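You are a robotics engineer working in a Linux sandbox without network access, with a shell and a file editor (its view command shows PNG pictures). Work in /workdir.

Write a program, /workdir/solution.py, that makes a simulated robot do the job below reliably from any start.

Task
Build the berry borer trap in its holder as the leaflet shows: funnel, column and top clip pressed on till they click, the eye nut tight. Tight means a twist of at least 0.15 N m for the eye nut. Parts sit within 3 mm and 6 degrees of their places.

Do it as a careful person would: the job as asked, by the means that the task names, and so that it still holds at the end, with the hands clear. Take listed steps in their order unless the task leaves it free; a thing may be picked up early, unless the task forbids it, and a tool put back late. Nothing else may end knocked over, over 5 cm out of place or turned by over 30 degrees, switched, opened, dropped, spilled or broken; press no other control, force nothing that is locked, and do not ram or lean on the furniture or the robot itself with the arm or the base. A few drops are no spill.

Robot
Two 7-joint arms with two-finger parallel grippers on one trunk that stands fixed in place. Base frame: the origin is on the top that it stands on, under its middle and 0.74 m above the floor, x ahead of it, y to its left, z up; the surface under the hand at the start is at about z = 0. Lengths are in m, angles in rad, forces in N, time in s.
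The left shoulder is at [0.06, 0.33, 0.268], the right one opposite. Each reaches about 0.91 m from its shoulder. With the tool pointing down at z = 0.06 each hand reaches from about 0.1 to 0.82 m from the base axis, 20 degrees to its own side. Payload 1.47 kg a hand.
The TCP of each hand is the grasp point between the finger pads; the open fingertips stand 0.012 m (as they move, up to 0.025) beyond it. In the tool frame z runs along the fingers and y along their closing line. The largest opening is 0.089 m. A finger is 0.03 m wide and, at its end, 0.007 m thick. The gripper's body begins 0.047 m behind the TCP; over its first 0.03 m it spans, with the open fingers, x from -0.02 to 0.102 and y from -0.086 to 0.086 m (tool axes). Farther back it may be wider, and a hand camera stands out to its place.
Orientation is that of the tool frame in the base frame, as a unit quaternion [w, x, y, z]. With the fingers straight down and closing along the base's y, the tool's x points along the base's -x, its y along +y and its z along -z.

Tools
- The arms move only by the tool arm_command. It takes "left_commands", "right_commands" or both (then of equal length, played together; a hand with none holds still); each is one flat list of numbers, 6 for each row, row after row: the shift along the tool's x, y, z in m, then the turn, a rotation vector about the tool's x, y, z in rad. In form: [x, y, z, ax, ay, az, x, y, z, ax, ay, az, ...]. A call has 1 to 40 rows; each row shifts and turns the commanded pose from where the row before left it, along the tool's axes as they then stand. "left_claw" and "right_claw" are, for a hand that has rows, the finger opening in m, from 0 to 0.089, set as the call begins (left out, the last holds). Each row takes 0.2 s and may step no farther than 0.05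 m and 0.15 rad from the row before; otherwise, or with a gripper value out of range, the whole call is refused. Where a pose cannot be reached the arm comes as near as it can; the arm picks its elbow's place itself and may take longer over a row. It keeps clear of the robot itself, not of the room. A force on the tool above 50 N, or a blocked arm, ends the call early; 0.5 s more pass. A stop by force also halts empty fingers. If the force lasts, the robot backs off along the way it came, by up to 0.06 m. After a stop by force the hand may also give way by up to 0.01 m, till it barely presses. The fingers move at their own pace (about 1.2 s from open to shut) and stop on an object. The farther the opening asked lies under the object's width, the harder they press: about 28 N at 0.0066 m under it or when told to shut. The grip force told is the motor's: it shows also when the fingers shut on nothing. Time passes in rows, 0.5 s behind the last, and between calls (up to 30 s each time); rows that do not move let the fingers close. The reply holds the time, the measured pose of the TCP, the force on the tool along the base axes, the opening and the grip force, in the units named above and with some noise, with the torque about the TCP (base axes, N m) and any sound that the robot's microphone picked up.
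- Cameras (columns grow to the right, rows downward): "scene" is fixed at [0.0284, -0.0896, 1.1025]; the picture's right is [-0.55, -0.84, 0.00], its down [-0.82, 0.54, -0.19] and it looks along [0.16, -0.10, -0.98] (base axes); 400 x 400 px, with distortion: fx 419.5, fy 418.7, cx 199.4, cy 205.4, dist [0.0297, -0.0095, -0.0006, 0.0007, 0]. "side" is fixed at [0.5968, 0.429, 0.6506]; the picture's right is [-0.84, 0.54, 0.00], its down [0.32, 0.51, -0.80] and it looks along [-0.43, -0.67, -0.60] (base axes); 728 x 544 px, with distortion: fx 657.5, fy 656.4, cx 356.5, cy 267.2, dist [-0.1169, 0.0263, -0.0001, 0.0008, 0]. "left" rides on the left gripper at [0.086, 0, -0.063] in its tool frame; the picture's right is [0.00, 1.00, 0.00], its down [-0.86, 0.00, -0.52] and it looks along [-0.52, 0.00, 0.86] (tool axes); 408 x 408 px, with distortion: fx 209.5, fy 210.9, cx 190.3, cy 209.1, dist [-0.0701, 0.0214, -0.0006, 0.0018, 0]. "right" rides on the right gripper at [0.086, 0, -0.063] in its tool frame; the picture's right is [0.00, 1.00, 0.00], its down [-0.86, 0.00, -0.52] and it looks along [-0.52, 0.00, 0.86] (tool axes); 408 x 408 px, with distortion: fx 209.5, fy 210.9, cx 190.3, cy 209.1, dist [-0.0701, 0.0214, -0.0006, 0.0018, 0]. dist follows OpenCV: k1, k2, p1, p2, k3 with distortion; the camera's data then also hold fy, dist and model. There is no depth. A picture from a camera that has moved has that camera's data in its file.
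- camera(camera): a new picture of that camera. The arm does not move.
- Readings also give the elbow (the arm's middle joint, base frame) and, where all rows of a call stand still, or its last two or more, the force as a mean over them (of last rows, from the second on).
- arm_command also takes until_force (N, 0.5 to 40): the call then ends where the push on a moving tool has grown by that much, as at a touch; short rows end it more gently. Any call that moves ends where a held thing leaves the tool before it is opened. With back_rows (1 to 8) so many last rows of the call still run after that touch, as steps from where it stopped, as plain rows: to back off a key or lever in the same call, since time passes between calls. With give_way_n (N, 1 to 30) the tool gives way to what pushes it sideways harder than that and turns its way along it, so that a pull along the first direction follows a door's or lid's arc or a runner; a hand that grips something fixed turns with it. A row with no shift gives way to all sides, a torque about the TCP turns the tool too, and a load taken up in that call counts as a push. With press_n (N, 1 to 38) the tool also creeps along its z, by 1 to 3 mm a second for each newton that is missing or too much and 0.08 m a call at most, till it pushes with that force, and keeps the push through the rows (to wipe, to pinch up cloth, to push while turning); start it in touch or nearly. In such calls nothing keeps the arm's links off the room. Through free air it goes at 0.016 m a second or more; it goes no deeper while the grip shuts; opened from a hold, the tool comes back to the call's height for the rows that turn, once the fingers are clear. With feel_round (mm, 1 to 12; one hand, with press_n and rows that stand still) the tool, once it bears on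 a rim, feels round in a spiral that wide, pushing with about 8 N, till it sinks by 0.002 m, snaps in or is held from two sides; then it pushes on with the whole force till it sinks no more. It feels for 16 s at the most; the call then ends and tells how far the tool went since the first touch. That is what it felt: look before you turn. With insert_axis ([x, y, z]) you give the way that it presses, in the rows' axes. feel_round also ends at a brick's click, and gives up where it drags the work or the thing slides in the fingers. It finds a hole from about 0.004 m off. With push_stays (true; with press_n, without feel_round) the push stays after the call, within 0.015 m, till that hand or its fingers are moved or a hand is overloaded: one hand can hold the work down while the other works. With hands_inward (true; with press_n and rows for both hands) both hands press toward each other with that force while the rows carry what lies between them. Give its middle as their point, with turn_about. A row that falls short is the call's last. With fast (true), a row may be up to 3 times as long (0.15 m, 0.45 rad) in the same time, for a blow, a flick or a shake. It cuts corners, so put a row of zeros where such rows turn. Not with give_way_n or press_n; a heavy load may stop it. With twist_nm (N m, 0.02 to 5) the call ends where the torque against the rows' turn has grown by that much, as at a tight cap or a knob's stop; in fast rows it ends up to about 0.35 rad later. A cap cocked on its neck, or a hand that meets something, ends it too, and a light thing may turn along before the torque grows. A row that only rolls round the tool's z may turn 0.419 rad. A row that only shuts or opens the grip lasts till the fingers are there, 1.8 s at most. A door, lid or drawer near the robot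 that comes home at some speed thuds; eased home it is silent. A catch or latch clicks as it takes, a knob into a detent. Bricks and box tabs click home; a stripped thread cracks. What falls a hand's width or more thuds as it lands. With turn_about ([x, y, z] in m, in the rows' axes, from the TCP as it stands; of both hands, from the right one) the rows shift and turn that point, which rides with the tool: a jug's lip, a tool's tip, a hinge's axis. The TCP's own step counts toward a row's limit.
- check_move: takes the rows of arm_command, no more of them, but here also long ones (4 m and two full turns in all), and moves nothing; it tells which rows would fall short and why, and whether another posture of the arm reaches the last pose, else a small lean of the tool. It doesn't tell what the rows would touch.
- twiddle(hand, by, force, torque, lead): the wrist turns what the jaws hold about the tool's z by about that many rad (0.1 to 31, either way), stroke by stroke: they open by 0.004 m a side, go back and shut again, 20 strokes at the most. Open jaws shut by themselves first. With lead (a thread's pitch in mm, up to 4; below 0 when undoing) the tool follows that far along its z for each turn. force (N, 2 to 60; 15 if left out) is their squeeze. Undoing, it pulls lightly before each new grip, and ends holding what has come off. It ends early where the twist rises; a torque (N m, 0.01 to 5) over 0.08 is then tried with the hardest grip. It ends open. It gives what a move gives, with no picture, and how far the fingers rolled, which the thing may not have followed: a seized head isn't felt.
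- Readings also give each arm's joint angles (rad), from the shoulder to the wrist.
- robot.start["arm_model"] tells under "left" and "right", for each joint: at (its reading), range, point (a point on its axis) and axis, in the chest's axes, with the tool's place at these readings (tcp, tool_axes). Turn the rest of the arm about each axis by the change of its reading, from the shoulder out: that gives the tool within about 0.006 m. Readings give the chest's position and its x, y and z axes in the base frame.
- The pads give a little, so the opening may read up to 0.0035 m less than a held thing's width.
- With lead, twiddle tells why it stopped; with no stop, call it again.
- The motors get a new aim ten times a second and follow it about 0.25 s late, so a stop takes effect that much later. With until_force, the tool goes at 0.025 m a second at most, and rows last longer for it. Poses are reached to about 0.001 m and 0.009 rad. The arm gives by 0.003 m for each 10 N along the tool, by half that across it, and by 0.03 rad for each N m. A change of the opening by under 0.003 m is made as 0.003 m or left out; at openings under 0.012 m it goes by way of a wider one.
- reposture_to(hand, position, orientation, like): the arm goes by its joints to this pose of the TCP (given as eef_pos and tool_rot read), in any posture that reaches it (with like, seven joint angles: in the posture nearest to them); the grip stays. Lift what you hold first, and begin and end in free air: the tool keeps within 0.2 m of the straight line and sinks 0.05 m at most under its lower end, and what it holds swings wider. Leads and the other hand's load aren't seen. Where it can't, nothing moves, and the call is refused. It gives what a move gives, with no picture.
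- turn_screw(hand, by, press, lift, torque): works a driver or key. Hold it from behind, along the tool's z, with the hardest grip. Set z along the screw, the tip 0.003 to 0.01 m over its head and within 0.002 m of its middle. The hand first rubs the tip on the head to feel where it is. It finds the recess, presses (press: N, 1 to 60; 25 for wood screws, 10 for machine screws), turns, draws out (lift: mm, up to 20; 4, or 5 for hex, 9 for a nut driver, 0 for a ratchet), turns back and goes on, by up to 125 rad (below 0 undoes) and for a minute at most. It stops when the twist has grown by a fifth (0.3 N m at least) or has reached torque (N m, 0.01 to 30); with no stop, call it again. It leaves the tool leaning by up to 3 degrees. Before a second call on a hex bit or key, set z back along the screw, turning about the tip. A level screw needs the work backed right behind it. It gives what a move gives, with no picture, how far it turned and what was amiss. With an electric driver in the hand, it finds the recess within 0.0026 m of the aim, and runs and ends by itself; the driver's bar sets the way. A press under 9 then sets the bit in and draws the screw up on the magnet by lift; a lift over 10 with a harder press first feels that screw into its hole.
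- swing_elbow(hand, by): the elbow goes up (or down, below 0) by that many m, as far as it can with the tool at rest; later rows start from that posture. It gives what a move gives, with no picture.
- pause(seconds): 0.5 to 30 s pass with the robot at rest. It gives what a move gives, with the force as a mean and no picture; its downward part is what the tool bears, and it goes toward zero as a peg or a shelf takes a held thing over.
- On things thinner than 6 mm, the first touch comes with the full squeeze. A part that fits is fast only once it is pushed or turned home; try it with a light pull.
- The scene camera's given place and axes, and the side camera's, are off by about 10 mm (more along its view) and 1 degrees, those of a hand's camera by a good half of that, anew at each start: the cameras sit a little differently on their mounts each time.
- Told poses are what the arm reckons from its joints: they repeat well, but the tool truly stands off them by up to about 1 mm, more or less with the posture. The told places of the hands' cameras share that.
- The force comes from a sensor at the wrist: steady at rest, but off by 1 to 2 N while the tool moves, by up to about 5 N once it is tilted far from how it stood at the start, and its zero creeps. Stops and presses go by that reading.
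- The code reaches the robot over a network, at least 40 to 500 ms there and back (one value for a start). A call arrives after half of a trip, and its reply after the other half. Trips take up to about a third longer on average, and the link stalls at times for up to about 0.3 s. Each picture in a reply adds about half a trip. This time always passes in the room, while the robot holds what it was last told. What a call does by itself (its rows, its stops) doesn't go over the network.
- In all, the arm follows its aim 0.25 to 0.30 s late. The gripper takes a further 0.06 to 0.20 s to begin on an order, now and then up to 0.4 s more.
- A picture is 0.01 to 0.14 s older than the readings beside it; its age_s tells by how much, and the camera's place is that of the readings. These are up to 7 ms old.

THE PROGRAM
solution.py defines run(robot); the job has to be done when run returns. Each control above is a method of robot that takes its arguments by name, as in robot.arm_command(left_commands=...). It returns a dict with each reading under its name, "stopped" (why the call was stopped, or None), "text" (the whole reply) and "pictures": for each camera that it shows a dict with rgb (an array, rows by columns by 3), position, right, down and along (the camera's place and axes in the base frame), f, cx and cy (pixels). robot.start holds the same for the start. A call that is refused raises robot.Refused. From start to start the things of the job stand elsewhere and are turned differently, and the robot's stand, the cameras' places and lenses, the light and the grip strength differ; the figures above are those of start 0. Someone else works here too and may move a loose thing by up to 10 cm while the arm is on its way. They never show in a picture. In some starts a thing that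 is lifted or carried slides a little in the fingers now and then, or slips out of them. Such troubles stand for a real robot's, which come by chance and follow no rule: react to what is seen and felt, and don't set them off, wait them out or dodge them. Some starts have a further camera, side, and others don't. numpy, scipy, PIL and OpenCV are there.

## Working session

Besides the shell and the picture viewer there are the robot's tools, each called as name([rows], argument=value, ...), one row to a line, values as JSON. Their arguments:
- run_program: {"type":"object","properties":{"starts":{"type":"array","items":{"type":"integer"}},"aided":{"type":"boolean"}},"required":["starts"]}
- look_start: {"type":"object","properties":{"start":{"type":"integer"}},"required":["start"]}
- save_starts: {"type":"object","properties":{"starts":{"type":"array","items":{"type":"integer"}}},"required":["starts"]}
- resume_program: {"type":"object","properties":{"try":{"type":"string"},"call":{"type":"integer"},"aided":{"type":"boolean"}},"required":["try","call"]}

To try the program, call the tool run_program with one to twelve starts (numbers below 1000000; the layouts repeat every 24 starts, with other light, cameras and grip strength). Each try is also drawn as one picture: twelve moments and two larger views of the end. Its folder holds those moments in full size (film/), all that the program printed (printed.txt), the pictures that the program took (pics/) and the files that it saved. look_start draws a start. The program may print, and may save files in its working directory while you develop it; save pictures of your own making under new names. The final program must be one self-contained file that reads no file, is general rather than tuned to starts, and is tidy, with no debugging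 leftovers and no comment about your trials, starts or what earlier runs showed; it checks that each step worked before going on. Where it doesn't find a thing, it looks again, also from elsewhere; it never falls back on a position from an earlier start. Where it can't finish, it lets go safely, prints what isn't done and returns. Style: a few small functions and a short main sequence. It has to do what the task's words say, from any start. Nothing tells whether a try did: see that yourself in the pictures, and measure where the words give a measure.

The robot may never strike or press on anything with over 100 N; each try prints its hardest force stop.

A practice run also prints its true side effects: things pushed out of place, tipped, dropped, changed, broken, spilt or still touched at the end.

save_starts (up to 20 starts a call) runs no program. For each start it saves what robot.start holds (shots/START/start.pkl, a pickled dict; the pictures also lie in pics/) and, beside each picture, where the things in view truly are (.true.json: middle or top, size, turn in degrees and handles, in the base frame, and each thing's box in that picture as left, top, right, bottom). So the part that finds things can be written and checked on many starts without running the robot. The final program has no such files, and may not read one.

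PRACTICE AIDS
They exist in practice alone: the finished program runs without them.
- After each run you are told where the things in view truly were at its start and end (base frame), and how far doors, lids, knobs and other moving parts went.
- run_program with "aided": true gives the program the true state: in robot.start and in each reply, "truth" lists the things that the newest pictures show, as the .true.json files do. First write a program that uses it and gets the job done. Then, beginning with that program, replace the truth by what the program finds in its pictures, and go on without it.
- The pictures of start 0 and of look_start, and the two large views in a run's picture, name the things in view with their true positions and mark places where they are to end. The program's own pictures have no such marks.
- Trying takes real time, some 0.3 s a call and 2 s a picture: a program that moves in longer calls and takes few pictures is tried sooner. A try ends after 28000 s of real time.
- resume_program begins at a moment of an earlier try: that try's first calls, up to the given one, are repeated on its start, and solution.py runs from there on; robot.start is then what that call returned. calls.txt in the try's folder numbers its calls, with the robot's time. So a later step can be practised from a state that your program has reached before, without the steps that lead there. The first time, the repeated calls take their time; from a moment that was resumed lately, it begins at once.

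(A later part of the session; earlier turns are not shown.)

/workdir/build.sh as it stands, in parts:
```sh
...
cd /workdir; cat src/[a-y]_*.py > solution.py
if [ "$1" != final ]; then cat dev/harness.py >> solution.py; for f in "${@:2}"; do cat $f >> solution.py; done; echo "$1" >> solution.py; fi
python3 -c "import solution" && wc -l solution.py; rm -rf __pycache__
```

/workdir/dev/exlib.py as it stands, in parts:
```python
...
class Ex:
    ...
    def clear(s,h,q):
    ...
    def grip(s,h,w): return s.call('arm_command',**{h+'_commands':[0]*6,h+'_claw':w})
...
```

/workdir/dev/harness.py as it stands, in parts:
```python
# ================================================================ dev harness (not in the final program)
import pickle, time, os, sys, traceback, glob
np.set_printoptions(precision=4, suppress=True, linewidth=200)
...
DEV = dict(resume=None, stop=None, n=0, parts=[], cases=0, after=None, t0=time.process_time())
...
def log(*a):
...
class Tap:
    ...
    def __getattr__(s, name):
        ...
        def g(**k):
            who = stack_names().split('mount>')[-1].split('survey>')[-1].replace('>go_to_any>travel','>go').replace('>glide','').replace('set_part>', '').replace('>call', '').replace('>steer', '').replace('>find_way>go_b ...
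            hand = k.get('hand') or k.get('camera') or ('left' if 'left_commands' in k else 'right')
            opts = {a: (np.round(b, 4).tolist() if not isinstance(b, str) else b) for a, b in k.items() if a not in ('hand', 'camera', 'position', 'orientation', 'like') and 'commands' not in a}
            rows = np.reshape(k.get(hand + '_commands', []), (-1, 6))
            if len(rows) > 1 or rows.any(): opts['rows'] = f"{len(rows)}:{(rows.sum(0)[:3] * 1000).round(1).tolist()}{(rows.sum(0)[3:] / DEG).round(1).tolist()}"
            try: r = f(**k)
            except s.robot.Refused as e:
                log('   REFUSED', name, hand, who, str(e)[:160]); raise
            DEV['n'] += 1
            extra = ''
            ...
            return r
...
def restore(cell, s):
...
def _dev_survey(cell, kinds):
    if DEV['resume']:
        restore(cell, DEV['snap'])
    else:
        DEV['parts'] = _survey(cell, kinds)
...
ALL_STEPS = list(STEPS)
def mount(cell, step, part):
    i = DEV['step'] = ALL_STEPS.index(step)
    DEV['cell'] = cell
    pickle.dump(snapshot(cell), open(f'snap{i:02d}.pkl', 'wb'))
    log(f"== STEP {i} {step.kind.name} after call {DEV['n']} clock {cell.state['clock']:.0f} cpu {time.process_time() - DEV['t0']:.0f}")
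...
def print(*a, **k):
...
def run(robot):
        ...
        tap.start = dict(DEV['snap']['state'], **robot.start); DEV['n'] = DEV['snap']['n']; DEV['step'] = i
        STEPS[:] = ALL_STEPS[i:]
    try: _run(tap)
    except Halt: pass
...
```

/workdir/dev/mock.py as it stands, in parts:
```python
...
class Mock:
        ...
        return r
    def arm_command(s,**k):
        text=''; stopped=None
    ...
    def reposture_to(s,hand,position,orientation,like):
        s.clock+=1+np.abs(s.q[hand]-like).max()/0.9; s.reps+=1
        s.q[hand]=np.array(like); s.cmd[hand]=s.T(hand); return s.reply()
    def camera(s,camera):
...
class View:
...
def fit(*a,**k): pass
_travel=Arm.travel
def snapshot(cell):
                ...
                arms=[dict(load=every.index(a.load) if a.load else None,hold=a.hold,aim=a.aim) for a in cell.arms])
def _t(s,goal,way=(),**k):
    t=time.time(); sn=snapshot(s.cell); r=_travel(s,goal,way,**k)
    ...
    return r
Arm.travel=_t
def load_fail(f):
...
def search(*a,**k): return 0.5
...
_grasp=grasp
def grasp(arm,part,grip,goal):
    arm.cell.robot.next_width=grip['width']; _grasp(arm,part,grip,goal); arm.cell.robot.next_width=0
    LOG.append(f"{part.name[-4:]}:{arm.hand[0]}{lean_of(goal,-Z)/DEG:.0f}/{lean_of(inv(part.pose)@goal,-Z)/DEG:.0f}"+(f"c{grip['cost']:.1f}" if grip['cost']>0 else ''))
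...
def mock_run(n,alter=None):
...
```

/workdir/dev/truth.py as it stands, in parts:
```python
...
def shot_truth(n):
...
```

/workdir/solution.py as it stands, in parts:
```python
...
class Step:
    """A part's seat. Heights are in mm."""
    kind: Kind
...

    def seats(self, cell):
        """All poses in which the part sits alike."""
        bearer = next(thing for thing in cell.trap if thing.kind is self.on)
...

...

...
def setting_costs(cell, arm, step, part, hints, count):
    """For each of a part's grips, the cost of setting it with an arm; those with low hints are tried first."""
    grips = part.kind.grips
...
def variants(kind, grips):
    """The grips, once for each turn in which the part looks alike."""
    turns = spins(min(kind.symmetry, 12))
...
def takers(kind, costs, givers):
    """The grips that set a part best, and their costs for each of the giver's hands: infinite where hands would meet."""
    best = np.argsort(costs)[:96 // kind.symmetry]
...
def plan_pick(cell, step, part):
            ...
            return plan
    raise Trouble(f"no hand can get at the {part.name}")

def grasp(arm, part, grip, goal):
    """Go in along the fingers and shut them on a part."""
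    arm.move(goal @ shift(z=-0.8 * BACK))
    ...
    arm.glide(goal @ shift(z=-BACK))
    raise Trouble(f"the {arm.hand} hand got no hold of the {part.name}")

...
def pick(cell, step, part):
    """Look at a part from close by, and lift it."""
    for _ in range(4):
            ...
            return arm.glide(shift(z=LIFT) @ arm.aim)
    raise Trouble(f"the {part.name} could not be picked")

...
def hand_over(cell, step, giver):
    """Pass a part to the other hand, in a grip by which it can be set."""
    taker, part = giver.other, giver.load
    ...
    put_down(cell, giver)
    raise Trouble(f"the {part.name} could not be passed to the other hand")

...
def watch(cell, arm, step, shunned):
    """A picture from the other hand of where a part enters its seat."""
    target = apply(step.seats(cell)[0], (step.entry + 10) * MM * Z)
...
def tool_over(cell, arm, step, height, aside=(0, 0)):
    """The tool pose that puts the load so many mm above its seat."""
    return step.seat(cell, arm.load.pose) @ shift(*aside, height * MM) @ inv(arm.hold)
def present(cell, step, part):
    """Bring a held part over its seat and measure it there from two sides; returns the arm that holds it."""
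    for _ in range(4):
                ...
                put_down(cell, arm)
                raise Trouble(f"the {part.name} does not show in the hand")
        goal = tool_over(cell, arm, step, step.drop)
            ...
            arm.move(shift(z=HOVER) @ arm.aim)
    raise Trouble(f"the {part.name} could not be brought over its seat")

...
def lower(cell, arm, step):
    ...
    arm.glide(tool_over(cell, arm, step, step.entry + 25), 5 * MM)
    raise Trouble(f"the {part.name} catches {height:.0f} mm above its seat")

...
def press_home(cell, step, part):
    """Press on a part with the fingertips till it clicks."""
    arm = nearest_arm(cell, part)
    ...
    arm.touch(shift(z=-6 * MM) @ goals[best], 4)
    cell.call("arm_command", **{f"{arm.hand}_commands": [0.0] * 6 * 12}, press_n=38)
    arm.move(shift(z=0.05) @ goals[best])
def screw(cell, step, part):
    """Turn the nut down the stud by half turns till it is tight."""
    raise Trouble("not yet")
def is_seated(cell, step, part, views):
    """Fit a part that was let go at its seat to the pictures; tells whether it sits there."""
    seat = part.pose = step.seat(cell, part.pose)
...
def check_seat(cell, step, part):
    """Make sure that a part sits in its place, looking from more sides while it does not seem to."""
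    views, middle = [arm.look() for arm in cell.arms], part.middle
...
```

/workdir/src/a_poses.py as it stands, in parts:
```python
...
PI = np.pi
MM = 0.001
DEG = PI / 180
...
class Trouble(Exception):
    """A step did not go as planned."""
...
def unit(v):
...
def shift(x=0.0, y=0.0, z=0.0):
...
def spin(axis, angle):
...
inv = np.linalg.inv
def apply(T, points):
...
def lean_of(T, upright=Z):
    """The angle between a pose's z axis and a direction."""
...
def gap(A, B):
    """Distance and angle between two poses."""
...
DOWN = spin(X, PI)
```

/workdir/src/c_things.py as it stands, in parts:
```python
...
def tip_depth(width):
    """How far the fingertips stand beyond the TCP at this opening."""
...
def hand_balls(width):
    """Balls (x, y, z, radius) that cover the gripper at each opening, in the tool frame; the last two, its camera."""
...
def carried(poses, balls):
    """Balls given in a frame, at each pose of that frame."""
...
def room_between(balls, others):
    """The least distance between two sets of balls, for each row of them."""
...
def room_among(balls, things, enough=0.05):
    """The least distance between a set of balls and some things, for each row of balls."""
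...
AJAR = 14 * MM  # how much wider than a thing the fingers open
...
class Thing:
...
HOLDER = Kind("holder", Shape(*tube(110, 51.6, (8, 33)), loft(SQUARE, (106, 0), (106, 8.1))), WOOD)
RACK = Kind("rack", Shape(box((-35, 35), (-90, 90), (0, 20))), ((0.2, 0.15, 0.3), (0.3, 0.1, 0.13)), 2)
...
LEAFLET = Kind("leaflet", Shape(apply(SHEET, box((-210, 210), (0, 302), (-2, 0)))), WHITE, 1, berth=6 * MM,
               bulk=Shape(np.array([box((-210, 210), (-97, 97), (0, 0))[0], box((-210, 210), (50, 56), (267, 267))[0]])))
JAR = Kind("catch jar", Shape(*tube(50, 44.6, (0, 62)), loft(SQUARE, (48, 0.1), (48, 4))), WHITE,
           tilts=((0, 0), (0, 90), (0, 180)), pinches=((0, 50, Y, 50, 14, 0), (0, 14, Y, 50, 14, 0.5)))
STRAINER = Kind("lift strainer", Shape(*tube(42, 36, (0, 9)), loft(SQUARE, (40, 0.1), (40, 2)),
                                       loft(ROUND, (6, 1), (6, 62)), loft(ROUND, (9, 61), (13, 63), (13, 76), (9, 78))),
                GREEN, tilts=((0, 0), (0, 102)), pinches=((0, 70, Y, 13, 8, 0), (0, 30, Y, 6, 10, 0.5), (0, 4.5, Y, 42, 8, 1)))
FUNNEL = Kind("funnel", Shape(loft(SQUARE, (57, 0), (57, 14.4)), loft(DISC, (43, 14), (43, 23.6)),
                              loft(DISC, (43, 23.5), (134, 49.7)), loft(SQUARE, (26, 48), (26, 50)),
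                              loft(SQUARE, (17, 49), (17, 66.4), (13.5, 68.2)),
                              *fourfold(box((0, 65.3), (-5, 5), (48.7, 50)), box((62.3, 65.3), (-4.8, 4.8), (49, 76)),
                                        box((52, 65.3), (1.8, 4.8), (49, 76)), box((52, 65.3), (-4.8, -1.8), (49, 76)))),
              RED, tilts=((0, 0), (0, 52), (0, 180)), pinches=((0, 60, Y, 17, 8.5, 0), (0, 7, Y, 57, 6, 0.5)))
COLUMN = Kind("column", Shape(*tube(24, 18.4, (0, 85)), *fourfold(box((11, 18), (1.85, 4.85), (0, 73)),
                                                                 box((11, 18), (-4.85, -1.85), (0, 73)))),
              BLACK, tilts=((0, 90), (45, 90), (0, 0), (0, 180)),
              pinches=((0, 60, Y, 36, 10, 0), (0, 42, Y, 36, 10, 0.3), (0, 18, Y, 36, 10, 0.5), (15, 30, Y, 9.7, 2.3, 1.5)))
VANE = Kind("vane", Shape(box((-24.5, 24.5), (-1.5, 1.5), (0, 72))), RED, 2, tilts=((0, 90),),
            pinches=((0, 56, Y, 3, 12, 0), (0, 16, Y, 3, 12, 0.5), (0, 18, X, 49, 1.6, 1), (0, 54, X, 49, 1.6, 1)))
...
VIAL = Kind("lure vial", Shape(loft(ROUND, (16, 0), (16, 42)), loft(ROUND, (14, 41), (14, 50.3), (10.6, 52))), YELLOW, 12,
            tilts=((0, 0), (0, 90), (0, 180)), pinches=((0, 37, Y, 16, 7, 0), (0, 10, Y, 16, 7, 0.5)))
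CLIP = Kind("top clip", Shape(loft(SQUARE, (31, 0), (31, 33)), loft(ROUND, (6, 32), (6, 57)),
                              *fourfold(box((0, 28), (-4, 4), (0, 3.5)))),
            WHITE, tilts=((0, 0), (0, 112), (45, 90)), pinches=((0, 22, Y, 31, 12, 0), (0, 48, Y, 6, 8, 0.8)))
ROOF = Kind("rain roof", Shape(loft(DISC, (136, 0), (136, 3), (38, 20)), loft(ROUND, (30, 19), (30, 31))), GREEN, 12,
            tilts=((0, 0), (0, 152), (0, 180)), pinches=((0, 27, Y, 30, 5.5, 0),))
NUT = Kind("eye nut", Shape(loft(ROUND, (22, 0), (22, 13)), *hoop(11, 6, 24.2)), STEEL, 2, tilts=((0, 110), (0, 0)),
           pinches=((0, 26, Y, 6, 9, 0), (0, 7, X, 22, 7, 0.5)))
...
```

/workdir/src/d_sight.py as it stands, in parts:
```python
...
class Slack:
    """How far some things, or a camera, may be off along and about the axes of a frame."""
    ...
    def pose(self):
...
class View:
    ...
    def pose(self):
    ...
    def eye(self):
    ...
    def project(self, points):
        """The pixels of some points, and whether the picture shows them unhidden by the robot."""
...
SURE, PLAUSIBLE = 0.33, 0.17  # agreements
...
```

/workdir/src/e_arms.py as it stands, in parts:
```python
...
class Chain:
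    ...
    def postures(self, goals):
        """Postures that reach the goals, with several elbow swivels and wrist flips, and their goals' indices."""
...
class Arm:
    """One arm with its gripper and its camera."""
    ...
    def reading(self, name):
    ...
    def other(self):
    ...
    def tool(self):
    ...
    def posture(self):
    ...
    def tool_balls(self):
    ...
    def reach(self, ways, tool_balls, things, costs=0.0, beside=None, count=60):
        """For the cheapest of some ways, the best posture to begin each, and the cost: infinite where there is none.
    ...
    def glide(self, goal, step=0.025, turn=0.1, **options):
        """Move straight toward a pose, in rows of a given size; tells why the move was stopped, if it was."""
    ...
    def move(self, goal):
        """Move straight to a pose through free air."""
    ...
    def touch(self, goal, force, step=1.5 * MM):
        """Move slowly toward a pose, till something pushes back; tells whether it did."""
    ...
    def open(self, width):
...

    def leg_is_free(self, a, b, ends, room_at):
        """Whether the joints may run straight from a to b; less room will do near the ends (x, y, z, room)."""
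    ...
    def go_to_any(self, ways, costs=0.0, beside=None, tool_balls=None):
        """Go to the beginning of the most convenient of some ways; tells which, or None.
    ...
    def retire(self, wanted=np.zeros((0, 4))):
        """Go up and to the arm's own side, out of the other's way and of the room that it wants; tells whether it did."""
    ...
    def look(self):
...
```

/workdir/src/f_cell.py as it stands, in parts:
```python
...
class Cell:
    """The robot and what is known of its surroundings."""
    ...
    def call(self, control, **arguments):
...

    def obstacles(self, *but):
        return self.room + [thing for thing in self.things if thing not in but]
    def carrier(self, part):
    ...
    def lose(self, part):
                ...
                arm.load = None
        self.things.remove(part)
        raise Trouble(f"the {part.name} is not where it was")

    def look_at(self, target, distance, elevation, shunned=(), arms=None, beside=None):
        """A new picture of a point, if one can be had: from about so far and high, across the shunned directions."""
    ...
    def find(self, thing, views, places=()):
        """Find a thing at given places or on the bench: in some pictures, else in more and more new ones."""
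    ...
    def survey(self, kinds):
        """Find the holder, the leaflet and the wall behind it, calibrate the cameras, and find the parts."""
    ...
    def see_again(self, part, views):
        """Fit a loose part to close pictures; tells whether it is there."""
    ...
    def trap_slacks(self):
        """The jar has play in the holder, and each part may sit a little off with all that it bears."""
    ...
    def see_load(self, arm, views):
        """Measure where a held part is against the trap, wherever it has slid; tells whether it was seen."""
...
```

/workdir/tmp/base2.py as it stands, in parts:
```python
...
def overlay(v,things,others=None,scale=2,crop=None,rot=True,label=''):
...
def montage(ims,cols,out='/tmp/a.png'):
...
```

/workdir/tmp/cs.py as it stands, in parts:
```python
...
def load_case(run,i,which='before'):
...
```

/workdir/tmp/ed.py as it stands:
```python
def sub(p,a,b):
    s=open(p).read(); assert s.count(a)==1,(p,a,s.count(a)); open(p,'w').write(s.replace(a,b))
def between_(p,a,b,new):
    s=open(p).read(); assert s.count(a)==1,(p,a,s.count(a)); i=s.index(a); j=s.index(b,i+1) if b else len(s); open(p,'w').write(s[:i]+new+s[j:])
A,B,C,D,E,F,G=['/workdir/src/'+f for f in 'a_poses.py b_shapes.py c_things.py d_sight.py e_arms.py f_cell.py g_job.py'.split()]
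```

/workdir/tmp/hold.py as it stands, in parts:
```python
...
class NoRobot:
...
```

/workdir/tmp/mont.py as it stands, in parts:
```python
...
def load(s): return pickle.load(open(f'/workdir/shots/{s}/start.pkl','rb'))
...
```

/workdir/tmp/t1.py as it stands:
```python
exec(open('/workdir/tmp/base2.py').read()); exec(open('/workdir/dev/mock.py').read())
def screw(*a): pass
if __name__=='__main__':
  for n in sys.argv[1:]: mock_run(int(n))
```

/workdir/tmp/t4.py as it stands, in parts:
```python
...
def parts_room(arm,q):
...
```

```bash
cd /workdir; cat > src/g_job.py <<'EOF'


# ---------------------------------------------------------------- the leaflet's steps

@dataclass(eq=False)
class Step:
    """A part's seat. Heights are in mm."""
    kind: Kind
    on: Kind  # the part that bears it
    place: np.ndarray  # its pose in that part's frame
    entry: float  # how far above its seat it first meets the trap
    drop: float = 0.0  # how far above its seat it is let go
    press: tuple = ()  # for a part that clicks: the height and the opening at which the fingertips press on it

    def seats(self, trap):
        """All poses in which the part sits alike."""
        bearer = next(thing for thing in trap if thing.kind is self.on)
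        return bearer.pose @ self.place @ spins(12 if self.kind is NUT else self.kind.symmetry)

    def seat(self, trap, part):
        seats = self.seats(trap)
        return seats[gap(seats, part.pose)[1].argmin()]

    def offset(self, trap, part):
        """How far a part is from its seat: sideways and upward, in mm."""
        x, y, z = (inv(self.seats(trap)[0]) @ part.pose)[:3, 3] / MM
        return np.hypot(x, y), z


STEPS = [Step(JAR, HOLDER, shift(z=8 * MM), 25),
         Step(STRAINER, JAR, shift(z=4 * MM), 58),
         Step(FUNNEL, JAR, shift(z=52 * MM), 10, press=(68.2, 0)),
         Step(COLUMN, FUNNEL, shift(z=50 * MM), 18.2, press=(85, 10)),
         *[Step(VANE, COLUMN, turn @ shift(x=37.15 * MM), 73) for turn in spins(4)],
         Step(VIAL, COLUMN, shift(z=47 * MM), 38, drop=10),
         Step(CLIP, COLUMN, shift(z=73 * MM), 12, press=(33, 10)),
         Step(ROOF, CLIP, shift(z=14 * MM), 43),
         Step(NUT, CLIP, shift(z=45 * MM), 12)]

BACK, LIFT, HOVER = 0.07, 0.08, 0.04
PECKS = np.array([(0, 0), (0, 0), (1, 0), (-1, 0), (0, 1), (0, -1), (1.3, 1.3), (-1.3, -1.3), (1.3, -1.3), (-1.3, 1.3)]) * 0.7 * MM


# ---------------------------------------------------------------- choosing grips

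def tilt_cost(tools):
    return 0.5 * lean_of(tools, -Z) ** 2


def open_hands(grips):
    return hand_balls(grips["width"] + AJAR)


def variants(kind, grips):
    """The grips, once for each turn in which the part looks alike."""
    grips = np.repeat(grips, kind.symmetry)
    grips["tool"] = np.tile(spins(kind.symmetry), (len(grips) // kind.symmetry, 1, 1)) @ grips["tool"]
    return grips


def picking_ways(part, grips):
    goals = part.pose @ grips["tool"]
    return np.stack([goals @ shift(z=-BACK), goals, shift(z=LIFT) @ goals], 1)


def setting_ways(cell, step, tools):
    """For tool poses in the part's frame and each seat, the way down to it and off, and the cost of the tool's tilt."""
    goals = (shift(z=step.drop * MM) @ step.seats(cell.trap) @ tools[:, None]).reshape(-1, 4, 4)
    above = shift(z=(step.entry - step.drop) * MM + HOVER) @ goals
    return np.stack([above, goals, goals @ shift(z=-0.05)], 1), tilt_cost(goals)


def setting_costs(cell, arm, step, part, hints, count):
    """For each of a part's grips, the cost of setting it with an arm; those with low hints are tried first."""
    grips = part.kind.grips
    ways, costs = setting_ways(cell, step, grips["tool"])
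    seats = len(ways) // len(grips)
    totals = arm.reach(ways, np.repeat(open_hands(grips), seats, 0), cell.obstacles(part),
                       costs + np.repeat(grips["cost"] + hints, seats), count=count)[1]
    return totals.reshape(-1, seats).min(1) - hints


def takers(kind, costs, givers):
    """The grips that set a part best, and their costs for each of the giver's hands: infinite where hands would meet."""
    best = np.argsort(costs)[:96 // kind.symmetry]
    grips = kind.grips[best]
    grips["cost"] = costs[best]
    grips = variants(kind, grips)
    hands = carried(grips["tool"], open_hands(grips))
    room = np.array([room_between(hands, giver) for giver in givers])
    return grips, grips["cost"] + np.where(room > MM, 0.004 / np.maximum(room, MM), np.inf)


def plan_pick(cell, step, part):
    """The arm that is to pick a part, and grips by which it can be set, if need be by way of the other hand."""
    kind, plans = part.kind, []
    grips = variants(kind, kind.grips)
    ways = picking_ways(part, grips)
    hints = np.minimum(tilt_cost(ways[:, 1]).reshape(-1, kind.symmetry).min(1), 2)
    for count, handed in ((80, False), (400, True)):
        setting = {arm: setting_costs(cell, arm, step, part, hints, count) if step else kind.grips["cost"]
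                   for arm in cell.arms}
        for arm in cell.arms:
            onward = setting[arm]
            if handed:
                givers = carried(kind.grips["tool"], open_hands(kind.grips))
                onward = np.minimum(onward, 2 + kind.grips["cost"] + takers(kind, setting[arm.other], givers)[1].min(1))
            grips["cost"] = tilt_cost(ways[:, 1]) + np.repeat(onward, kind.symmetry)
            totals = arm.reach(ways, open_hands(grips), cell.obstacles(part), grips["cost"], count=count)[1]
            plans.append((totals.min(), arm, grips[totals < totals.min() + 1]))
        cost, arm, best = min(plans, key=lambda plan: plan[0])
        if cost < (np.inf if handed else 4):
            return arm, best
    raise Trouble(f"no hand can get at the {part.name}")


def meeting_places(cell, giver, grips):
    """Ways for the giver's hand where the other can take its load by one of some grips, and their costs."""
    taker, part = giver.other, giver.load
    poses = np.tile(np.eye(4), (6000, 1, 1))
    poses[:, :3, :3] = Rotation.from_quat(cell.random.normal(size=(len(poses), 4))).as_matrix()
    places = poses[:, :3, 3] = cell.random.uniform((0.22, -0.3, 0.14), (0.5, 0.3, 0.26), (len(poses), 3))
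    grips = cell.random.choice(grips, len(poses))
    giving, taking = poses @ inv(giver.hold), poses @ grips["tool"]
    costs = grips["cost"] + 20 * np.maximum(0.18 - np.linalg.norm((places - cell.trap[0].middle)[:, :2], axis=1), 0)
    for arm, tools in ((giver, giving), (taker, taking)):
        costs += 2 - 2 * (tools[:, :3, 2] * unit(places - arm.chain.points[1] - 0.15 * Z)).sum(1)
    giving, taking = np.stack([giving, giving @ shift(z=-0.05)], 1), np.stack([taking @ shift(z=-BACK), taking], 1)
    takers_q, costs = taker.reach(taking, open_hands(grips), cell.obstacles(part), costs, count=150)
    givers_q, costs = giver.reach(giving, giver.tool_balls(), cell.obstacles(part), costs, count=150)
    good = np.isfinite(costs)
    links = [np.concatenate(arm.chain.links(q[good])[1:], 1) for arm, q in ((giver, givers_q), (taker, takers_q))]
    costs[good] += np.where(room_between(*links) > 0.02, 0, np.inf)
    return giving, costs


# ---------------------------------------------------------------- handling parts

def grasp(arm, part, grip):
    """Go in along the fingers and shut them on a part."""
    goal = part.pose @ grip["tool"]
    arm.move(goal @ shift(z=-0.8 * BACK))
    arm.touch(goal, 6, 5 * MM)
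    if gap(goal, arm.tool)[0] < 3 * MM:
        arm.open(0)
        if abs(arm.reading("width") - grip["width"]) < 2 * MM:
            arm.load, arm.hold = part, inv(grip["tool"])
            return
        arm.open(grip["width"] + AJAR)
    arm.failures.append(goal)
    arm.glide(goal @ shift(z=-BACK))
    raise Trouble(f"the {arm.hand} hand got no hold of the {part.name}")


def release(arm):
    arm.load = None
    arm.open(arm.reading("width") + AJAR)
    arm.move(arm.aim @ shift(z=-0.05))


def pick(cell, step, part):
    """Look at a part from close by, and lift it."""
    for _ in range(4):
        arm, grips = plan_pick(cell, step, part)
        ways = picking_ways(part, grips)
        best = arm.go_to_any(ways, grips["cost"], tool_balls=open_hands(grips))
        if best is None:
            arm.failures += list(ways[:, 0])
            continue
        arm.open(grips[best]["width"] + AJAR)
        if not cell.see_again(part, [arm.look()]):
            cell.lose(part)
        alike = variants(part.kind, grips[[best]])
        ways = picking_ways(part, alike)
        distances, angles = gap(ways[:, 0], arm.tool)
        best = angles.argmin()
        room = room_among(carried(ways[best, 1], open_hands(alike[best])), cell.obstacles(part))
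        if distances[best] < 0.015 and angles[best] < 0.3 and room > -MM:
            grasp(arm, part, alike[best])
            arm.glide(shift(z=LIFT) @ arm.aim)
            return arm
    raise Trouble(f"the {part.name} could not be picked")


def hand_over(cell, step, giver):
    """Pass a part to the other hand, in a grip by which it can be set."""
    taker, part = giver.other, giver.load

    def givers_hand():
        return carried(inv(giver.hold), hand_balls(giver.reading("width") + AJAR))

    setting = setting_costs(cell, taker, step, part, 0, 400)
    for _ in range(4):
        grips, (costs,) = takers(part.kind, setting, [givers_hand()])
        grips["cost"] = costs
        grips = grips[costs < costs.min() + 0.5]
        if not len(grips) or giver.go_to_any(*meeting_places(cell, giver, grips)) is None:
            continue
        links = np.concatenate(giver.chain.links(giver.posture[None])[1:], 1)[0]
        best = taker.go_to_any(picking_ways(part, grips)[:, :2], grips["cost"], links, open_hands(grips))
        if best is None:
            giver.failures.append(giver.tool)
            continue
        taker.open(grips[best]["width"] + AJAR)
        if not cell.see_load(giver, [taker.look(), giver.look()]):
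            break
        if room_between(carried(grips[best]["tool"], open_hands(grips[best])), givers_hand()) > -MM:
            grasp(taker, part, grips[best])
            return release(giver)
    put_down(cell, giver)
    raise Trouble(f"the {part.name} could not be passed to the other hand")


def put_down(cell, arm):
    """Lay a held part on a free place of the bench, between the robot and the leaflet."""
    part, kind = arm.load, arm.load.kind
    leaflet = next(thing for thing in cell.things if thing.kind is LEAFLET)
    corners = np.vstack([each.chain.base[0, :3] for each in cell.arms] + [apply(leaflet.pose, x * X) for x in (-0.3, 0.3)])
    spots = cell.random.dirichlet([0.7] * 4, 400) @ corners * [1, 1, 0]
    balls = np.c_[spots + 0.06 * Z, np.full(len(spots), kind.shape.radius)][:, None]
    room = np.minimum(room_among(balls, cell.obstacles(part)[1:], 0.07),
                      room_between(balls, np.vstack([each.chain.base for each in cell.arms])) - 0.08)
    far = np.abs(np.linalg.norm(spots - cell.trap[0].middle, axis=1) - 0.22)
    places, costs = zip(*[(pose(spot) @ turn @ rest @ like, 0.3 * min(i, 1)) for spot in spots[np.argsort(far - 10 * room)[:5]]
                          for turn in spins(8) for i, rest in enumerate(kind.rests) for like in spins(kind.symmetry)])
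    goals = np.array(places) @ inv(arm.hold)
    ways = np.stack([shift(z=HOVER + kind.shape.radius) @ goals, goals, goals @ shift(z=-0.05)], 1)
    best = arm.go_to_any(ways, tilt_cost(goals) + costs, tool_balls=hand_balls(arm.reading("width") + AJAR))
    arm.touch(shift(z=-0.02) @ goals[best] if best is not None else shift(z=-arm.aim[2, 3]) @ arm.aim, 3, 2.5 * MM)
    release(arm)
    if best is not None:
        part.pose = places[best]


def clear_holder(cell, parts):
    """Move aside the parts that the growing trap would put out of reach."""
    trap = cell.trap[:1]
    for step, part in zip(STEPS, parts):
        if np.linalg.norm(part.middle - trap[0].middle) < 0.17 and len(trap) > 2 and part.kind is not VANE:
            grips = variants(part.kind, part.kind.grips)
            ways, things = picking_ways(part, grips), cell.obstacles(*parts[:len(trap)]) + trap
            costs = tilt_cost(ways[:, 1]) + grips["cost"]
            if min(arm.reach(ways, open_hands(grips), things, costs)[1].min() for arm in cell.arms) > 2.5:
                persist(cell, part, lambda: put_down(cell, cell.carrier(part) or pick(cell, None, part)))
        trap.append(Thing(step.kind, step.seats(trap)[0]))


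# ---------------------------------------------------------------- setting parts

def watch(cell, arm, step, shunned):
    """A picture from the other hand of where a part enters its seat."""
    seat = step.seats(cell.trap)[0]
    body = arm.body(None, hand_balls(arm.reading("width") + AJAR))
    down = max(0.0, arm.load.pose[2, 3] - seat[2, 3])
    beside = np.vstack([body + [0, 0, -share * down, 0.004] for share in (0, 0.5, 1)])
    if arm.other.reading("width") < 0.08:
        arm.other.open(0.089)
    return cell.look_at(apply(seat, (step.entry + 10) * MM * Z), 0.19, 0.4, [shunned], [arm.other], beside)


def tool_over(cell, arm, step, height, aside=(0, 0)):
    """The tool pose that puts the load so many mm above its seat."""
    return step.seat(cell.trap, arm.load) @ shift(*aside, height * MM) @ inv(arm.hold)


def present(cell, step, part):
    """Bring a held part over its seat and measure it there from two sides; returns the arm that holds it."""
    for _ in range(4):
        arm = cell.carrier(part)
        ways, costs = setting_ways(cell, step, inv(arm.hold)[None])
        hand = hand_balls(arm.reading("width") + AJAR)
        if arm.go_to_any(ways, np.where(costs < 3, costs, np.inf), tool_balls=hand) is None:
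            hand_over(cell, step, arm)
            continue
        views = [arm.look()] + watch(cell, arm, step, np.cross(Z, arm.tool[:3, 1]))
        if not cell.see_load(arm, views):
            views += watch(cell, arm, step, views[-1].eye - part.middle)
            if not cell.see_load(arm, views):
                put_down(cell, arm)
                raise Trouble(f"the {part.name} does not show in the hand")
        goal = tool_over(cell, arm, step, step.drop)
        if gap(goal, arm.tool)[1] < 0.15 and room_among(carried(goal, hand), cell.obstacles(part)) > -MM:
            arm.move(tool_over(cell, arm, step, step.entry + 10))
            views = [arm.look(), arm.other.look()]
            if cell.see_load(arm, views + watch(cell, arm, step, views[-1].eye - part.middle)):
                return arm
            arm.move(shift(z=HOVER) @ arm.aim)
    raise Trouble(f"the {part.name} could not be brought over its seat")


def lower(cell, arm, step):
    """Lower a held part into its seat; where it catches, measure again and try a little to the sides."""
    part, height = arm.load, step.entry
    for aside in PECKS:
        arm.glide(tool_over(cell, arm, step, height + 3, aside), 5 * MM)
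        arm.touch(tool_over(cell, arm, step, step.drop or -3, aside), 4)
        height = step.offset(cell.trap, part)[1]
        if height < step.drop + (9 if step.kind is NUT else 4 if step.press else 2):
            return
        arm.glide(tool_over(cell, arm, step, height + 3, aside), 5 * MM)
        cell.see_load(arm, [arm.look(), arm.other.look()])
    arm.glide(tool_over(cell, arm, step, step.entry + 25), 5 * MM)
    raise Trouble(f"the {part.name} catches {height:.0f} mm above its seat")


def bring_a_hand(cell, ways, width):
    """Bring one of the hands, opened so far, to the beginning of one of some ways; returns the arm and the way."""
    for arm in sorted(cell.arms, key=lambda arm: gap(arm.tool, ways[0, 0])[0] + lean_of(arm.tool, -Z)):
        best = arm.go_to_any(ways, tool_balls=hand_balls(width))
        if best is not None:
            arm.open(width)
            return arm, ways[best]
    raise Trouble("no hand can get over the trap")


def press_home(cell, step, part):
    """Press on a part with the fingertips till it clicks."""
    height, width = np.array(step.press) * MM
    goals = part.pose @ spins(4) @ shift(z=height) @ DOWN @ shift(z=-tip_depth(width))
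    arm, way = bring_a_hand(cell, np.stack([shift(z=z) @ goals for z in (0.025, 3 * MM)], 1), width)
    arm.touch(shift(z=-0.01) @ way[1], 4)
    cell.call("arm_command", **{f"{arm.hand}_commands": [0.0] * 6 * 12}, press_n=38)
    arm.move(shift(z=0.025) @ way[0])


def screw(cell, step, part):
    """Turn the nut down the stud by half turns till it is tight."""
    raise Trouble("not yet")


def is_seated(cell, step, part, views):
    """Fit a part that was let go at its seat to the pictures; tells whether it sits there."""
    seat = part.pose = step.seat(cell.trap, part)
    fit(views, cell.trap, cell.trap_slacks(), cell.things)
    upright = pose(part.middle, seat[:3, :3]) @ spin(X, PI / 2)
    rating = search(part, views, cell.things, upright, 16 * MM, 0, (3 * MM, 1), trust=1.2)
    return rating > PLAUSIBLE and np.hypot(*step.offset(cell.trap, part)) < 2.5


def check_seat(cell, step, part):
    """Make sure that a part sits in its place, looking from more sides while it does not seem to."""
    views, middle = [arm.look() for arm in cell.arms], part.middle
    for looks in range(3):
        if looks:
            views += cell.look_at(middle, 0.19, 0.5, [views[-1].eye - middle])
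        if is_seated(cell, step, part, views):
            return
    cell.lose(part)


def set_part(cell, step, part):
    if not cell.carrier(part) and np.hypot(*step.offset(cell.trap, part)) > 2.5:
        pick(cell, step, part)
    if cell.carrier(part):
        arm = present(cell, step, part)
        lower(cell, arm, step)
        release(arm)
    if step.press and not cell.heard("snap"):
        press_home(cell, step, part)
    if step.kind is NUT:
        screw(cell, step, part)
    check_seat(cell, step, part)
    if step.press and not cell.heard("snap"):
        raise Trouble(f"the {part.name} did not click")
    part.pose = step.seat(cell.trap, part)
    cell.trap.append(part)


def persist(cell, part, work, seats=()):
    """Do some work with a part; after each trouble, draw the hands back, find the part if it is lost, and try again."""
    for _ in range(10):
        try:
            if part not in cell.things:
                slots = [slot for slot in cell.slots if all(gap(slot, thing.pose)[0] > 8 * MM for thing in cell.things)]
                cell.find(part, [], [*seats] + (slots if part.kind is VANE else []))
            return work()
        except Trouble as trouble:
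            print(trouble)
            for arm in cell.arms:
                arm.back_off(part)
    raise Trouble(f"the {part.name} could not be handled")


def mount(cell, step, part):
    cell.sounds.clear()
    persist(cell, part, lambda: set_part(cell, step, part), step.seats(cell.trap)[:1])


def run(robot):
    cell = Cell(robot)
    try:
        found = cell.survey([FUNNEL, ROOF, JAR, COLUMN, CLIP, STRAINER, VIAL, NUT])
        parts = sorted(found, key=lambda part: [step.kind for step in STEPS].index(part.kind))
        clear_holder(cell, parts)
        for step, part in zip(STEPS, parts):
            mount(cell, step, part)
    except Trouble as trouble:
        left = [step.kind.name for step in STEPS[max(len(cell.trap) - 1, 0):]]
        print(f"Stopped: {trouble}. Not done: {', '.join(left)}.")
    for arm in cell.arms:
        if arm.load:
            put_down(cell, arm)
        arm.retire()
EOF
python3 - <<'EOF'
exec(open('tmp/ed.py').read())
sub(E,'''    def leg_is_free(''','''    def back_off(self, part):
        """If the hand is close to something, or to where a part was, draw it straight up or back along the fingers."""
        poses = np.array([self.tool, shift(z=0.06) @ self.tool, self.tool @ shift(z=-0.05)])
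        things = self.cell.obstacles(part) + ([] if self.cell.carrier(part) else [part])
        room = room_among(carried(poses, self.tool_balls()), things, 0.02)
        if room.argmax():
            self.glide(poses[room.argmax()], 5 * MM, until_force=10)

    def leg_is_free(''')
sub(F,'''    def obstacles(''','''    def heard(self, sound):
        return any(sound in line for line in self.sounds)

    def obstacles(''')
sub(F,'''        self.things.remove(part)
        raise Trouble(f"the {part.name} is not''','''        self.things.remove(part)
        raise Trouble(f"the {part.name} is not''')
sub('dev/mock.py',"def grasp(arm,part,grip,goal):\n    arm.cell.robot.next_width=grip['width']; _grasp(arm,part,grip,goal);","def grasp(arm,part,grip):\n    goal=part.pose@grip['tool']; arm.cell.robot.next_width=grip['width']; _grasp(arm,part,grip);")
sub('dev/mock.py',"_travel=Arm.travel","_travel=Arm.go_to_any")
sub('dev/mock.py',"Arm.travel=_t","Arm.go_to_any=_t")
between_('dev/mock.py','def _t(s,','Arm.go_to_any=_t','''def _t(s,ways,costs=0.0,beside=None,tool_balls=None):
    t=time.time(); sn=snapshot(s.cell); r=_travel(s,ways,costs,beside,tool_balls); who=sys._getframe(1).f_code.co_name
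    if (r is None and who!='present') or time.time()-t>6:
        LOG.append(f"[{'slow' if r is not None else 'FAIL'} {who} {time.time()-t:.0f}]")
        pickle.dump(dict(sn,hand=s.hand,args=(ways,costs,beside,tool_balls),n=s.cell.robot.n,who=who),open(f'/tmp/fails/{s.cell.robot.n:02d}_{len(LOG):02d}.pkl','wb'))
    return r
''')
sub('dev/mock.py',"        s.q[hand]=np.array(like); s.cmd","        s.q[hand]=np.array(like); s.cmd")
sub('dev/harness.py',"""            try: r = f(**k)
            except s.robot.Refused as e:
                log('   REFUSED', name, hand, who, str(e)[:160]); raise
""","""            cpu = time.process_time() - DEV.get('cpu', 0); last = DEV.get('last', s.start)
            leg = dict(hand=hand, left=last['left_joint angles'], right=last['right_joint angles'], like=k.get('like'), w=(last['left_width'], last['right_width']))
            try: r = f(**k)
            except s.robot.Refused as e:
                if name == 'reposture_to': print(json.dumps(dict(leg, refused=str(e))), file=open('legs.txt', 'a'))
                log('   REFUSED', name, hand, who, str(e)[:160]); raise
            finally: DEV['cpu'] = time.process_time()
            if name == 'reposture_to': print(json.dumps(dict(leg, dt=r['clock'] - last['clock'] - min(cpu, 30), got=r[hand + '_joint angles'])), file=open('legs.txt', 'a'))
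            if name != 'camera': DEV['last'] = r
""")
sub('dev/harness.py',"import pickle, time,","import json, pickle, time,")
sub('dev/harness.py',"""    i = DEV['step'] = ALL_STEPS.index(step)
""","""    i = DEV['step'] = ALL_STEPS.index(step)
    if DEV['resume'] and i < DEV['resume'][1]: return
""")
sub('dev/harness.py',"""        STEPS[:] = ALL_STEPS[i:]
""","""        if i: globals()['clear_holder'] = lambda *a: None
""")
sub('dev/harness.py',"""        restore(cell, DEV['snap'])
""","""        restore(cell, DEV['snap']); DEV['parts'].sort(key=lambda p: cell.trap.index(p) if p in cell.trap else 99)
""")
sub('dev/harness.py',""".replace('set_part>', '')""",""".replace('persist>', '').replace('set_part>', '').replace('>go_by_joints', '')""")
EOF
cat > tmp/mockall.sh <<'E'
cd /workdir; export OMP_NUM_THREADS=1 OPENBLAS_NUM_THREADS=1; rm -f /tmp/fails/*
python3 tmp/t1.py ${1:-0 1 2 3 52 5 6 7 8 9 10 11} > /tmp/m1.txt 2>&1 &
python3 tmp/t1.py ${2:-12 13 14 15 16 17 18 19 20 21 22 23} > /tmp/m2.txt 2>&1; wait
cat /tmp/m1.txt /tmp/m2.txt | uniq -c | sed 's/^ *1 //' | cut -c1-420
E
bash tmp/mockall.sh "1 2 52 8" "10 12 13 21"
```

```text
     10 no hand can get at the lure vial
Stopped: the lure vial could not be handled. Not done: lure vial, top clip, rain roof, eye nut.
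1 calls 191 reps 77 pics 79 sim 441 cpu 57  nut:r5/105c0.9  jar:r0/0c0.3 iner:l30/30c1.2 nnel:l0/0c0.2 lumn:r15/105c2.6 lumn:l46/0c0.5 vane:l0/0c0.6 vane:l0/0c0.6 vane:l0/0c0.6 vane:r0/0c0.6
     10 no hand can get at the eye nut
Stopped: the eye nut could not be handled. Not done: eye nut.
2 calls 243 reps 104 pics 101 sim 547 cpu 48 vial:r30/30c0.5  jar:r0/0c0.8 iner:l0/0c0.7 nnel:l0/0c0.1 lumn:r30/60c1.0 vane:r0/0c0.6 vane:r0/0c0.8 vane:r0/0c0.6 vane:r0/0c0.6 vial:r0/0c0.7 clip:r15/15c0.4 roof:r0/0c0.4
the catch jar could not be passed to the other hand
52 calls 266 reps 108 pics 111 sim 601 cpu 28  jar:l0/0c0.7  jar:l0/0c0.3 iner:l0/0c0.6 nnel:l0/0c0.1 lumn:r15/75c1.3 vane:r0/0c0.7 vane:r0/0c0.6 vane:r0/0c0.6 vane:r0/0c0.6 vial:r15/15c0.8 clip:r15/15c0.4 roof:r0/0c0.4  nut:r20/90c4.0  nut:l47/30c1.4
8 calls 267 reps 118 pics 110 sim 593 cpu 30  jar:l0/0c0.4 iner:l30/30c1.2 nnel:r0/0c0.2 lumn:l30/60c1.1 vane:r0/0c0.6 vane:r0/0c0.6 vane:r0/0c0.6 vane:r0/0c0.6 vial:r15/15c0.8 clip:r15/15c0.5 roof:r0/0c0.4  nut:r40/150c4.8  nut:l108/45c1.8
     10 no hand can get at the eye nut
Stopped: the eye nut could not be handled. Not done: eye nut.
10 calls 241 reps 100 pics 102 sim 540 cpu 54  jar:r15/15c0.4 iner:l0/0c0.7 nnel:l0/0c0.1 lumn:l30/120c2.7 lumn:r69/0c0.6 vane:r30/30c1.0 vane:l15/15c0.8 vane:l15/15c0.8 vane:r0/0c0.7 vial:r15/15c0.8 clip:l0/0c0.4 roof:r0/0c0.5
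12 calls 264 reps 115 pics 110 sim 580 cpu 26  jar:r15/15c0.4 iner:r30/30c1.2 nnel:l0/0c0.2 lumn:r15/75c1.3 vane:r0/0c0.7 vane:r0/0c0.6 vane:r0/0c0.6 vane:r0/0c0.6 vial:r15/15c0.8 clip:r0/0c0.3 roof:r0/0c0.4  nut:l5/105c3.6  nut:r39/0c0.8
the top clip could not be passed to the other hand
13 calls 268 reps 109 pics 111 sim 598 cpu 31  jar:r0/0c0.3 iner:r0/0c0.6 nnel:r0/0c0.2 lumn:r30/60c1.1 vane:l0/0c0.6 vane:l0/0c0.6 vane:l0/0c0.6 vane:l0/0c0.6 vial:r30/30c1.1 clip:l0/0c0.4 clip:r0/0c0.4 roof:r0/0c0.4  nut:l5/105c3.6  nut:r76/0c0.8
21 calls 263 reps 113 pics 110 sim 585 cpu 35  jar:r0/0c0.3 iner:r0/0c0.6 nnel:r0/0c0.1 lumn:r0/90c2.1 vane:l15/15c0.8 vane:r15/15c0.8 vane:l15/15c0.8 vane:l0/0c0.7 vial:l15/15c0.8 clip:l15/15c0.8 roof:r30/30c1.2  nut:r25/135c4.6  nut:l73/0c1.7
```

```bash
cd /workdir; export OMP_NUM_THREADS=1 OPENBLAS_NUM_THREADS=1; cat > tmp/t5.py <<'E'
exec(open('/workdir/tmp/t4.py').read())
for n in (2,10):
    m=Mock(n); cell=Cell(m); th=shot_truth(n); part=[t for t in th if t.kind is NUT][0]; cell.things+=th; cell.room.pop()
    print(n,part.middle,part.pose[:3,2],[ (t.name,t.middle[:2]) for t in th if np.linalg.norm(t.middle-part.middle)<0.16])
    grips=variants(NUT,NUT.grips); ways=picking_ways(part,grips)
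    for t in cell.obstacles(part): 
        r=np.min([room_among(carried(ways[:,k],open_hands(grips)),[t]) for k in range(3)],0)
        if (r<0).any(): print('  ',t.name,(r>0).sum(),len(r))
    r=np.min([room_among(carried(ways[:,k],open_hands(grips)),cell.obstacles(part)) for k in range(3)],0); print('  all',(r>0).sum(),np.sort(lean_of(ways[r>0,1],-Z)/DEG).round())
    for arm in cell.arms:
        index,q=arm.chain.postures(ways[r>0,1]); print('  ',arm.hand,len(q)); 
        for i in np.argsort(-arm.room(q,hand_balls(np.array(0.03)),cell.obstacles(part)))[:4]: print('     ',q[i],parts_room(arm,q[i]))
E
python3 tmp/t5.py
cat > tmp/t6.py <<'E'
exec(open('/workdir/tmp/t4.py').read())
def screw(*a): pass
_ho=hand_over
def hand_over(cell,step,arm):
    if step.kind not in (NUT,COLUMN):
        ways,costs=setting_ways(cell,step,inv(arm.hold)[None]); hand=hand_balls(arm.reading('width')+AJAR)
        q,t=arm.reach(ways,hand,cell.obstacles(arm.load),costs); print('HO',step.kind.name,arm.hand,t,[parts_room(arm,x) for x in q[np.isfinite(t)]],q[np.isfinite(t)],'from',arm.posture,parts_room(arm,arm.posture),'other',arm.other.posture)
        print(arm.reach(ways,hand,cell.obstacles(arm.load),costs,arm.other.body())[1])
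    return _ho(cell,step,arm)
mock_run(52); mock_run(13)
E
python3 tmp/t6.py | cut -c1-300
```

```text
2 [0.09 0.03 0.01] [ 0.02 -0.94 -0.34] [('catch jar', array([0.05, 0.12])), ('eye nut', array([0.09, 0.03]))]
   bench 78 488
   camera mast 58 488
   catch jar 276 488
   lift strainer 460 488
   funnel 472 488
  all 0 []
HO catch jar left [0.33 0.31 0.36 0.45] ['', '', '', ''] [[ 1.11  0.54 -0.    1.59 -0.    1.02 -1.2 ]
 [ 1.09  0.55 -0.    1.56 -0.    1.03  0.35]
 [ 1.08  0.51 -0.    1.63 -0.    1.    1.91]
 [ 1.1   0.5  -0.    1.65 -0.    0.99 -2.78]] from [ 1.61  0.06 -0.    2.25 -0.    0.84 -0.18] other:8 camera:14 other [-0.79 -0.6  -0.    2.23 -0.    1.51 -1.57]
[0.33 0.31 0.36 0.45]
the catch jar could not be passed to the other hand
52 calls 266 reps 108 pics 111 sim 601 cpu 29  jar:l0/0c0.7  jar:l0/0c0.3 iner:l0/0c0.6 nnel:l0/0c0.1 lumn:r15/75c1.3 vane:r0/0c0.7 vane:r0/0c0.6 vane:r0/0c0.6 vane:r0/0c0.6 vial:r15/15c0.8 clip:r15/15c0.4 roof:r0/0c0.4  nut:r20/90c4.0  nut:l47/30c1.4
HO top clip left [0.44 0.38 0.34 0.39] ['lure v:20 column:30', 'lure v:20 column:30', 'lure v:20 column:30', 'lure v:20 column:30'] [[ 1.04 -0.24  0.    2.17  0.    1.21  2.55]
 [ 1.04 -0.24  0.    2.17  0.    1.21 -2.17]
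 [ 1.04 -0.24  0.    2.17  0.    1.21 -0.6 ]
 [ 1.04 -0.24  0.    2.17  0.    1.21  0.97]] from [ 1.57  0.21 -0.    2.13  0.    0.8  -0.78] other:10 other [ 0.13 -0.78 -0.58  2.21 -0.4   1.63  0.46]
[0.44 0.38 0.34 0.39]
the top clip could not be passed to the other hand
13 calls 268 reps 109 pics 111 sim 598 cpu 32  jar:r0/0c0.3 iner:r0/0c0.6 nnel:r0/0c0.2 lumn:r30/60c1.1 vane:l0/0c0.6 vane:l0/0c0.6 vane:l0/0c0.6 vane:l0/0c0.6 vial:r30/30c1.1 clip:l0/0c0.4 clip:r0/0c0.4 roof:r0/0c0.4  nut:l5/105c3.6  nut:r76/0c0.8Traceback (most recent call last):
  File "/workdir/tmp/t5.py", line 11, in <module>
    index,q=arm.chain.postures(ways[r>0,1]); print('  ',arm.hand,len(q));
            ~~~~~~~~~~~~~~~~~~^^^^^^^^^^^^^
  File "/workdir/src/e_arms.py", line 54, in postures
    index, swivel, flip = np.array(list(itertools.product(range(len(goals)), (0, -0.6, 0.6), (0, 1)))).T
    ^^^^^^^^^^^^^^^^^^^
ValueError: not enough values to unpack (expected 3, got 0)
```

```bash
cd /workdir; export OMP_NUM_THREADS=1 OPENBLAS_NUM_THREADS=1; cat > tmp/t7.py <<'E'
exec(open('/workdir/tmp/sn.py').read())
ims=[]
for run in ('020_start1','020_start3'):
    d,cell,part,views=load_case(run,0,'after'); mast=cell.things[0]; c=np.array([0,0,0.07])
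    for v in views:
        if v.project(c[None])[1][0]: ims.append(cv2.resize(overlay(v,[mast],[],scale=4,crop=(c,55),label=v.eye.round(2)),(440,440)))
st=pickle.load(open('/workdir/shots/10/start.pkl','rb'))
for n in (2,10,12,19,0,3):
    st=pickle.load(open(f'/workdir/shots/{n}/start.pkl','rb')); cell=Cell(NoRobot(st)); th=shot_truth(n); use=[t for t in th if t.kind is not RACK]
    for name in ('side','scene'):
        if name in st['pictures']:
            v=View(st['pictures'][name],Slack((8*MM,8*MM,15*MM),1),np.vstack([a.body() for a in cell.arms])); fit([v],use,[v.mount],use,(12,10,7,4,2.5,1.5))
            if v.project(c[None])[1][0]: ims.append(cv2.resize(overlay(v,[mast],[],scale=4,crop=(c,80),rot=False,label=f'{n} {name}'),(440,440)))
print(len(ims)); montage(ims[:12],4)
E
python3 tmp/t7.py
```

```text
21
```

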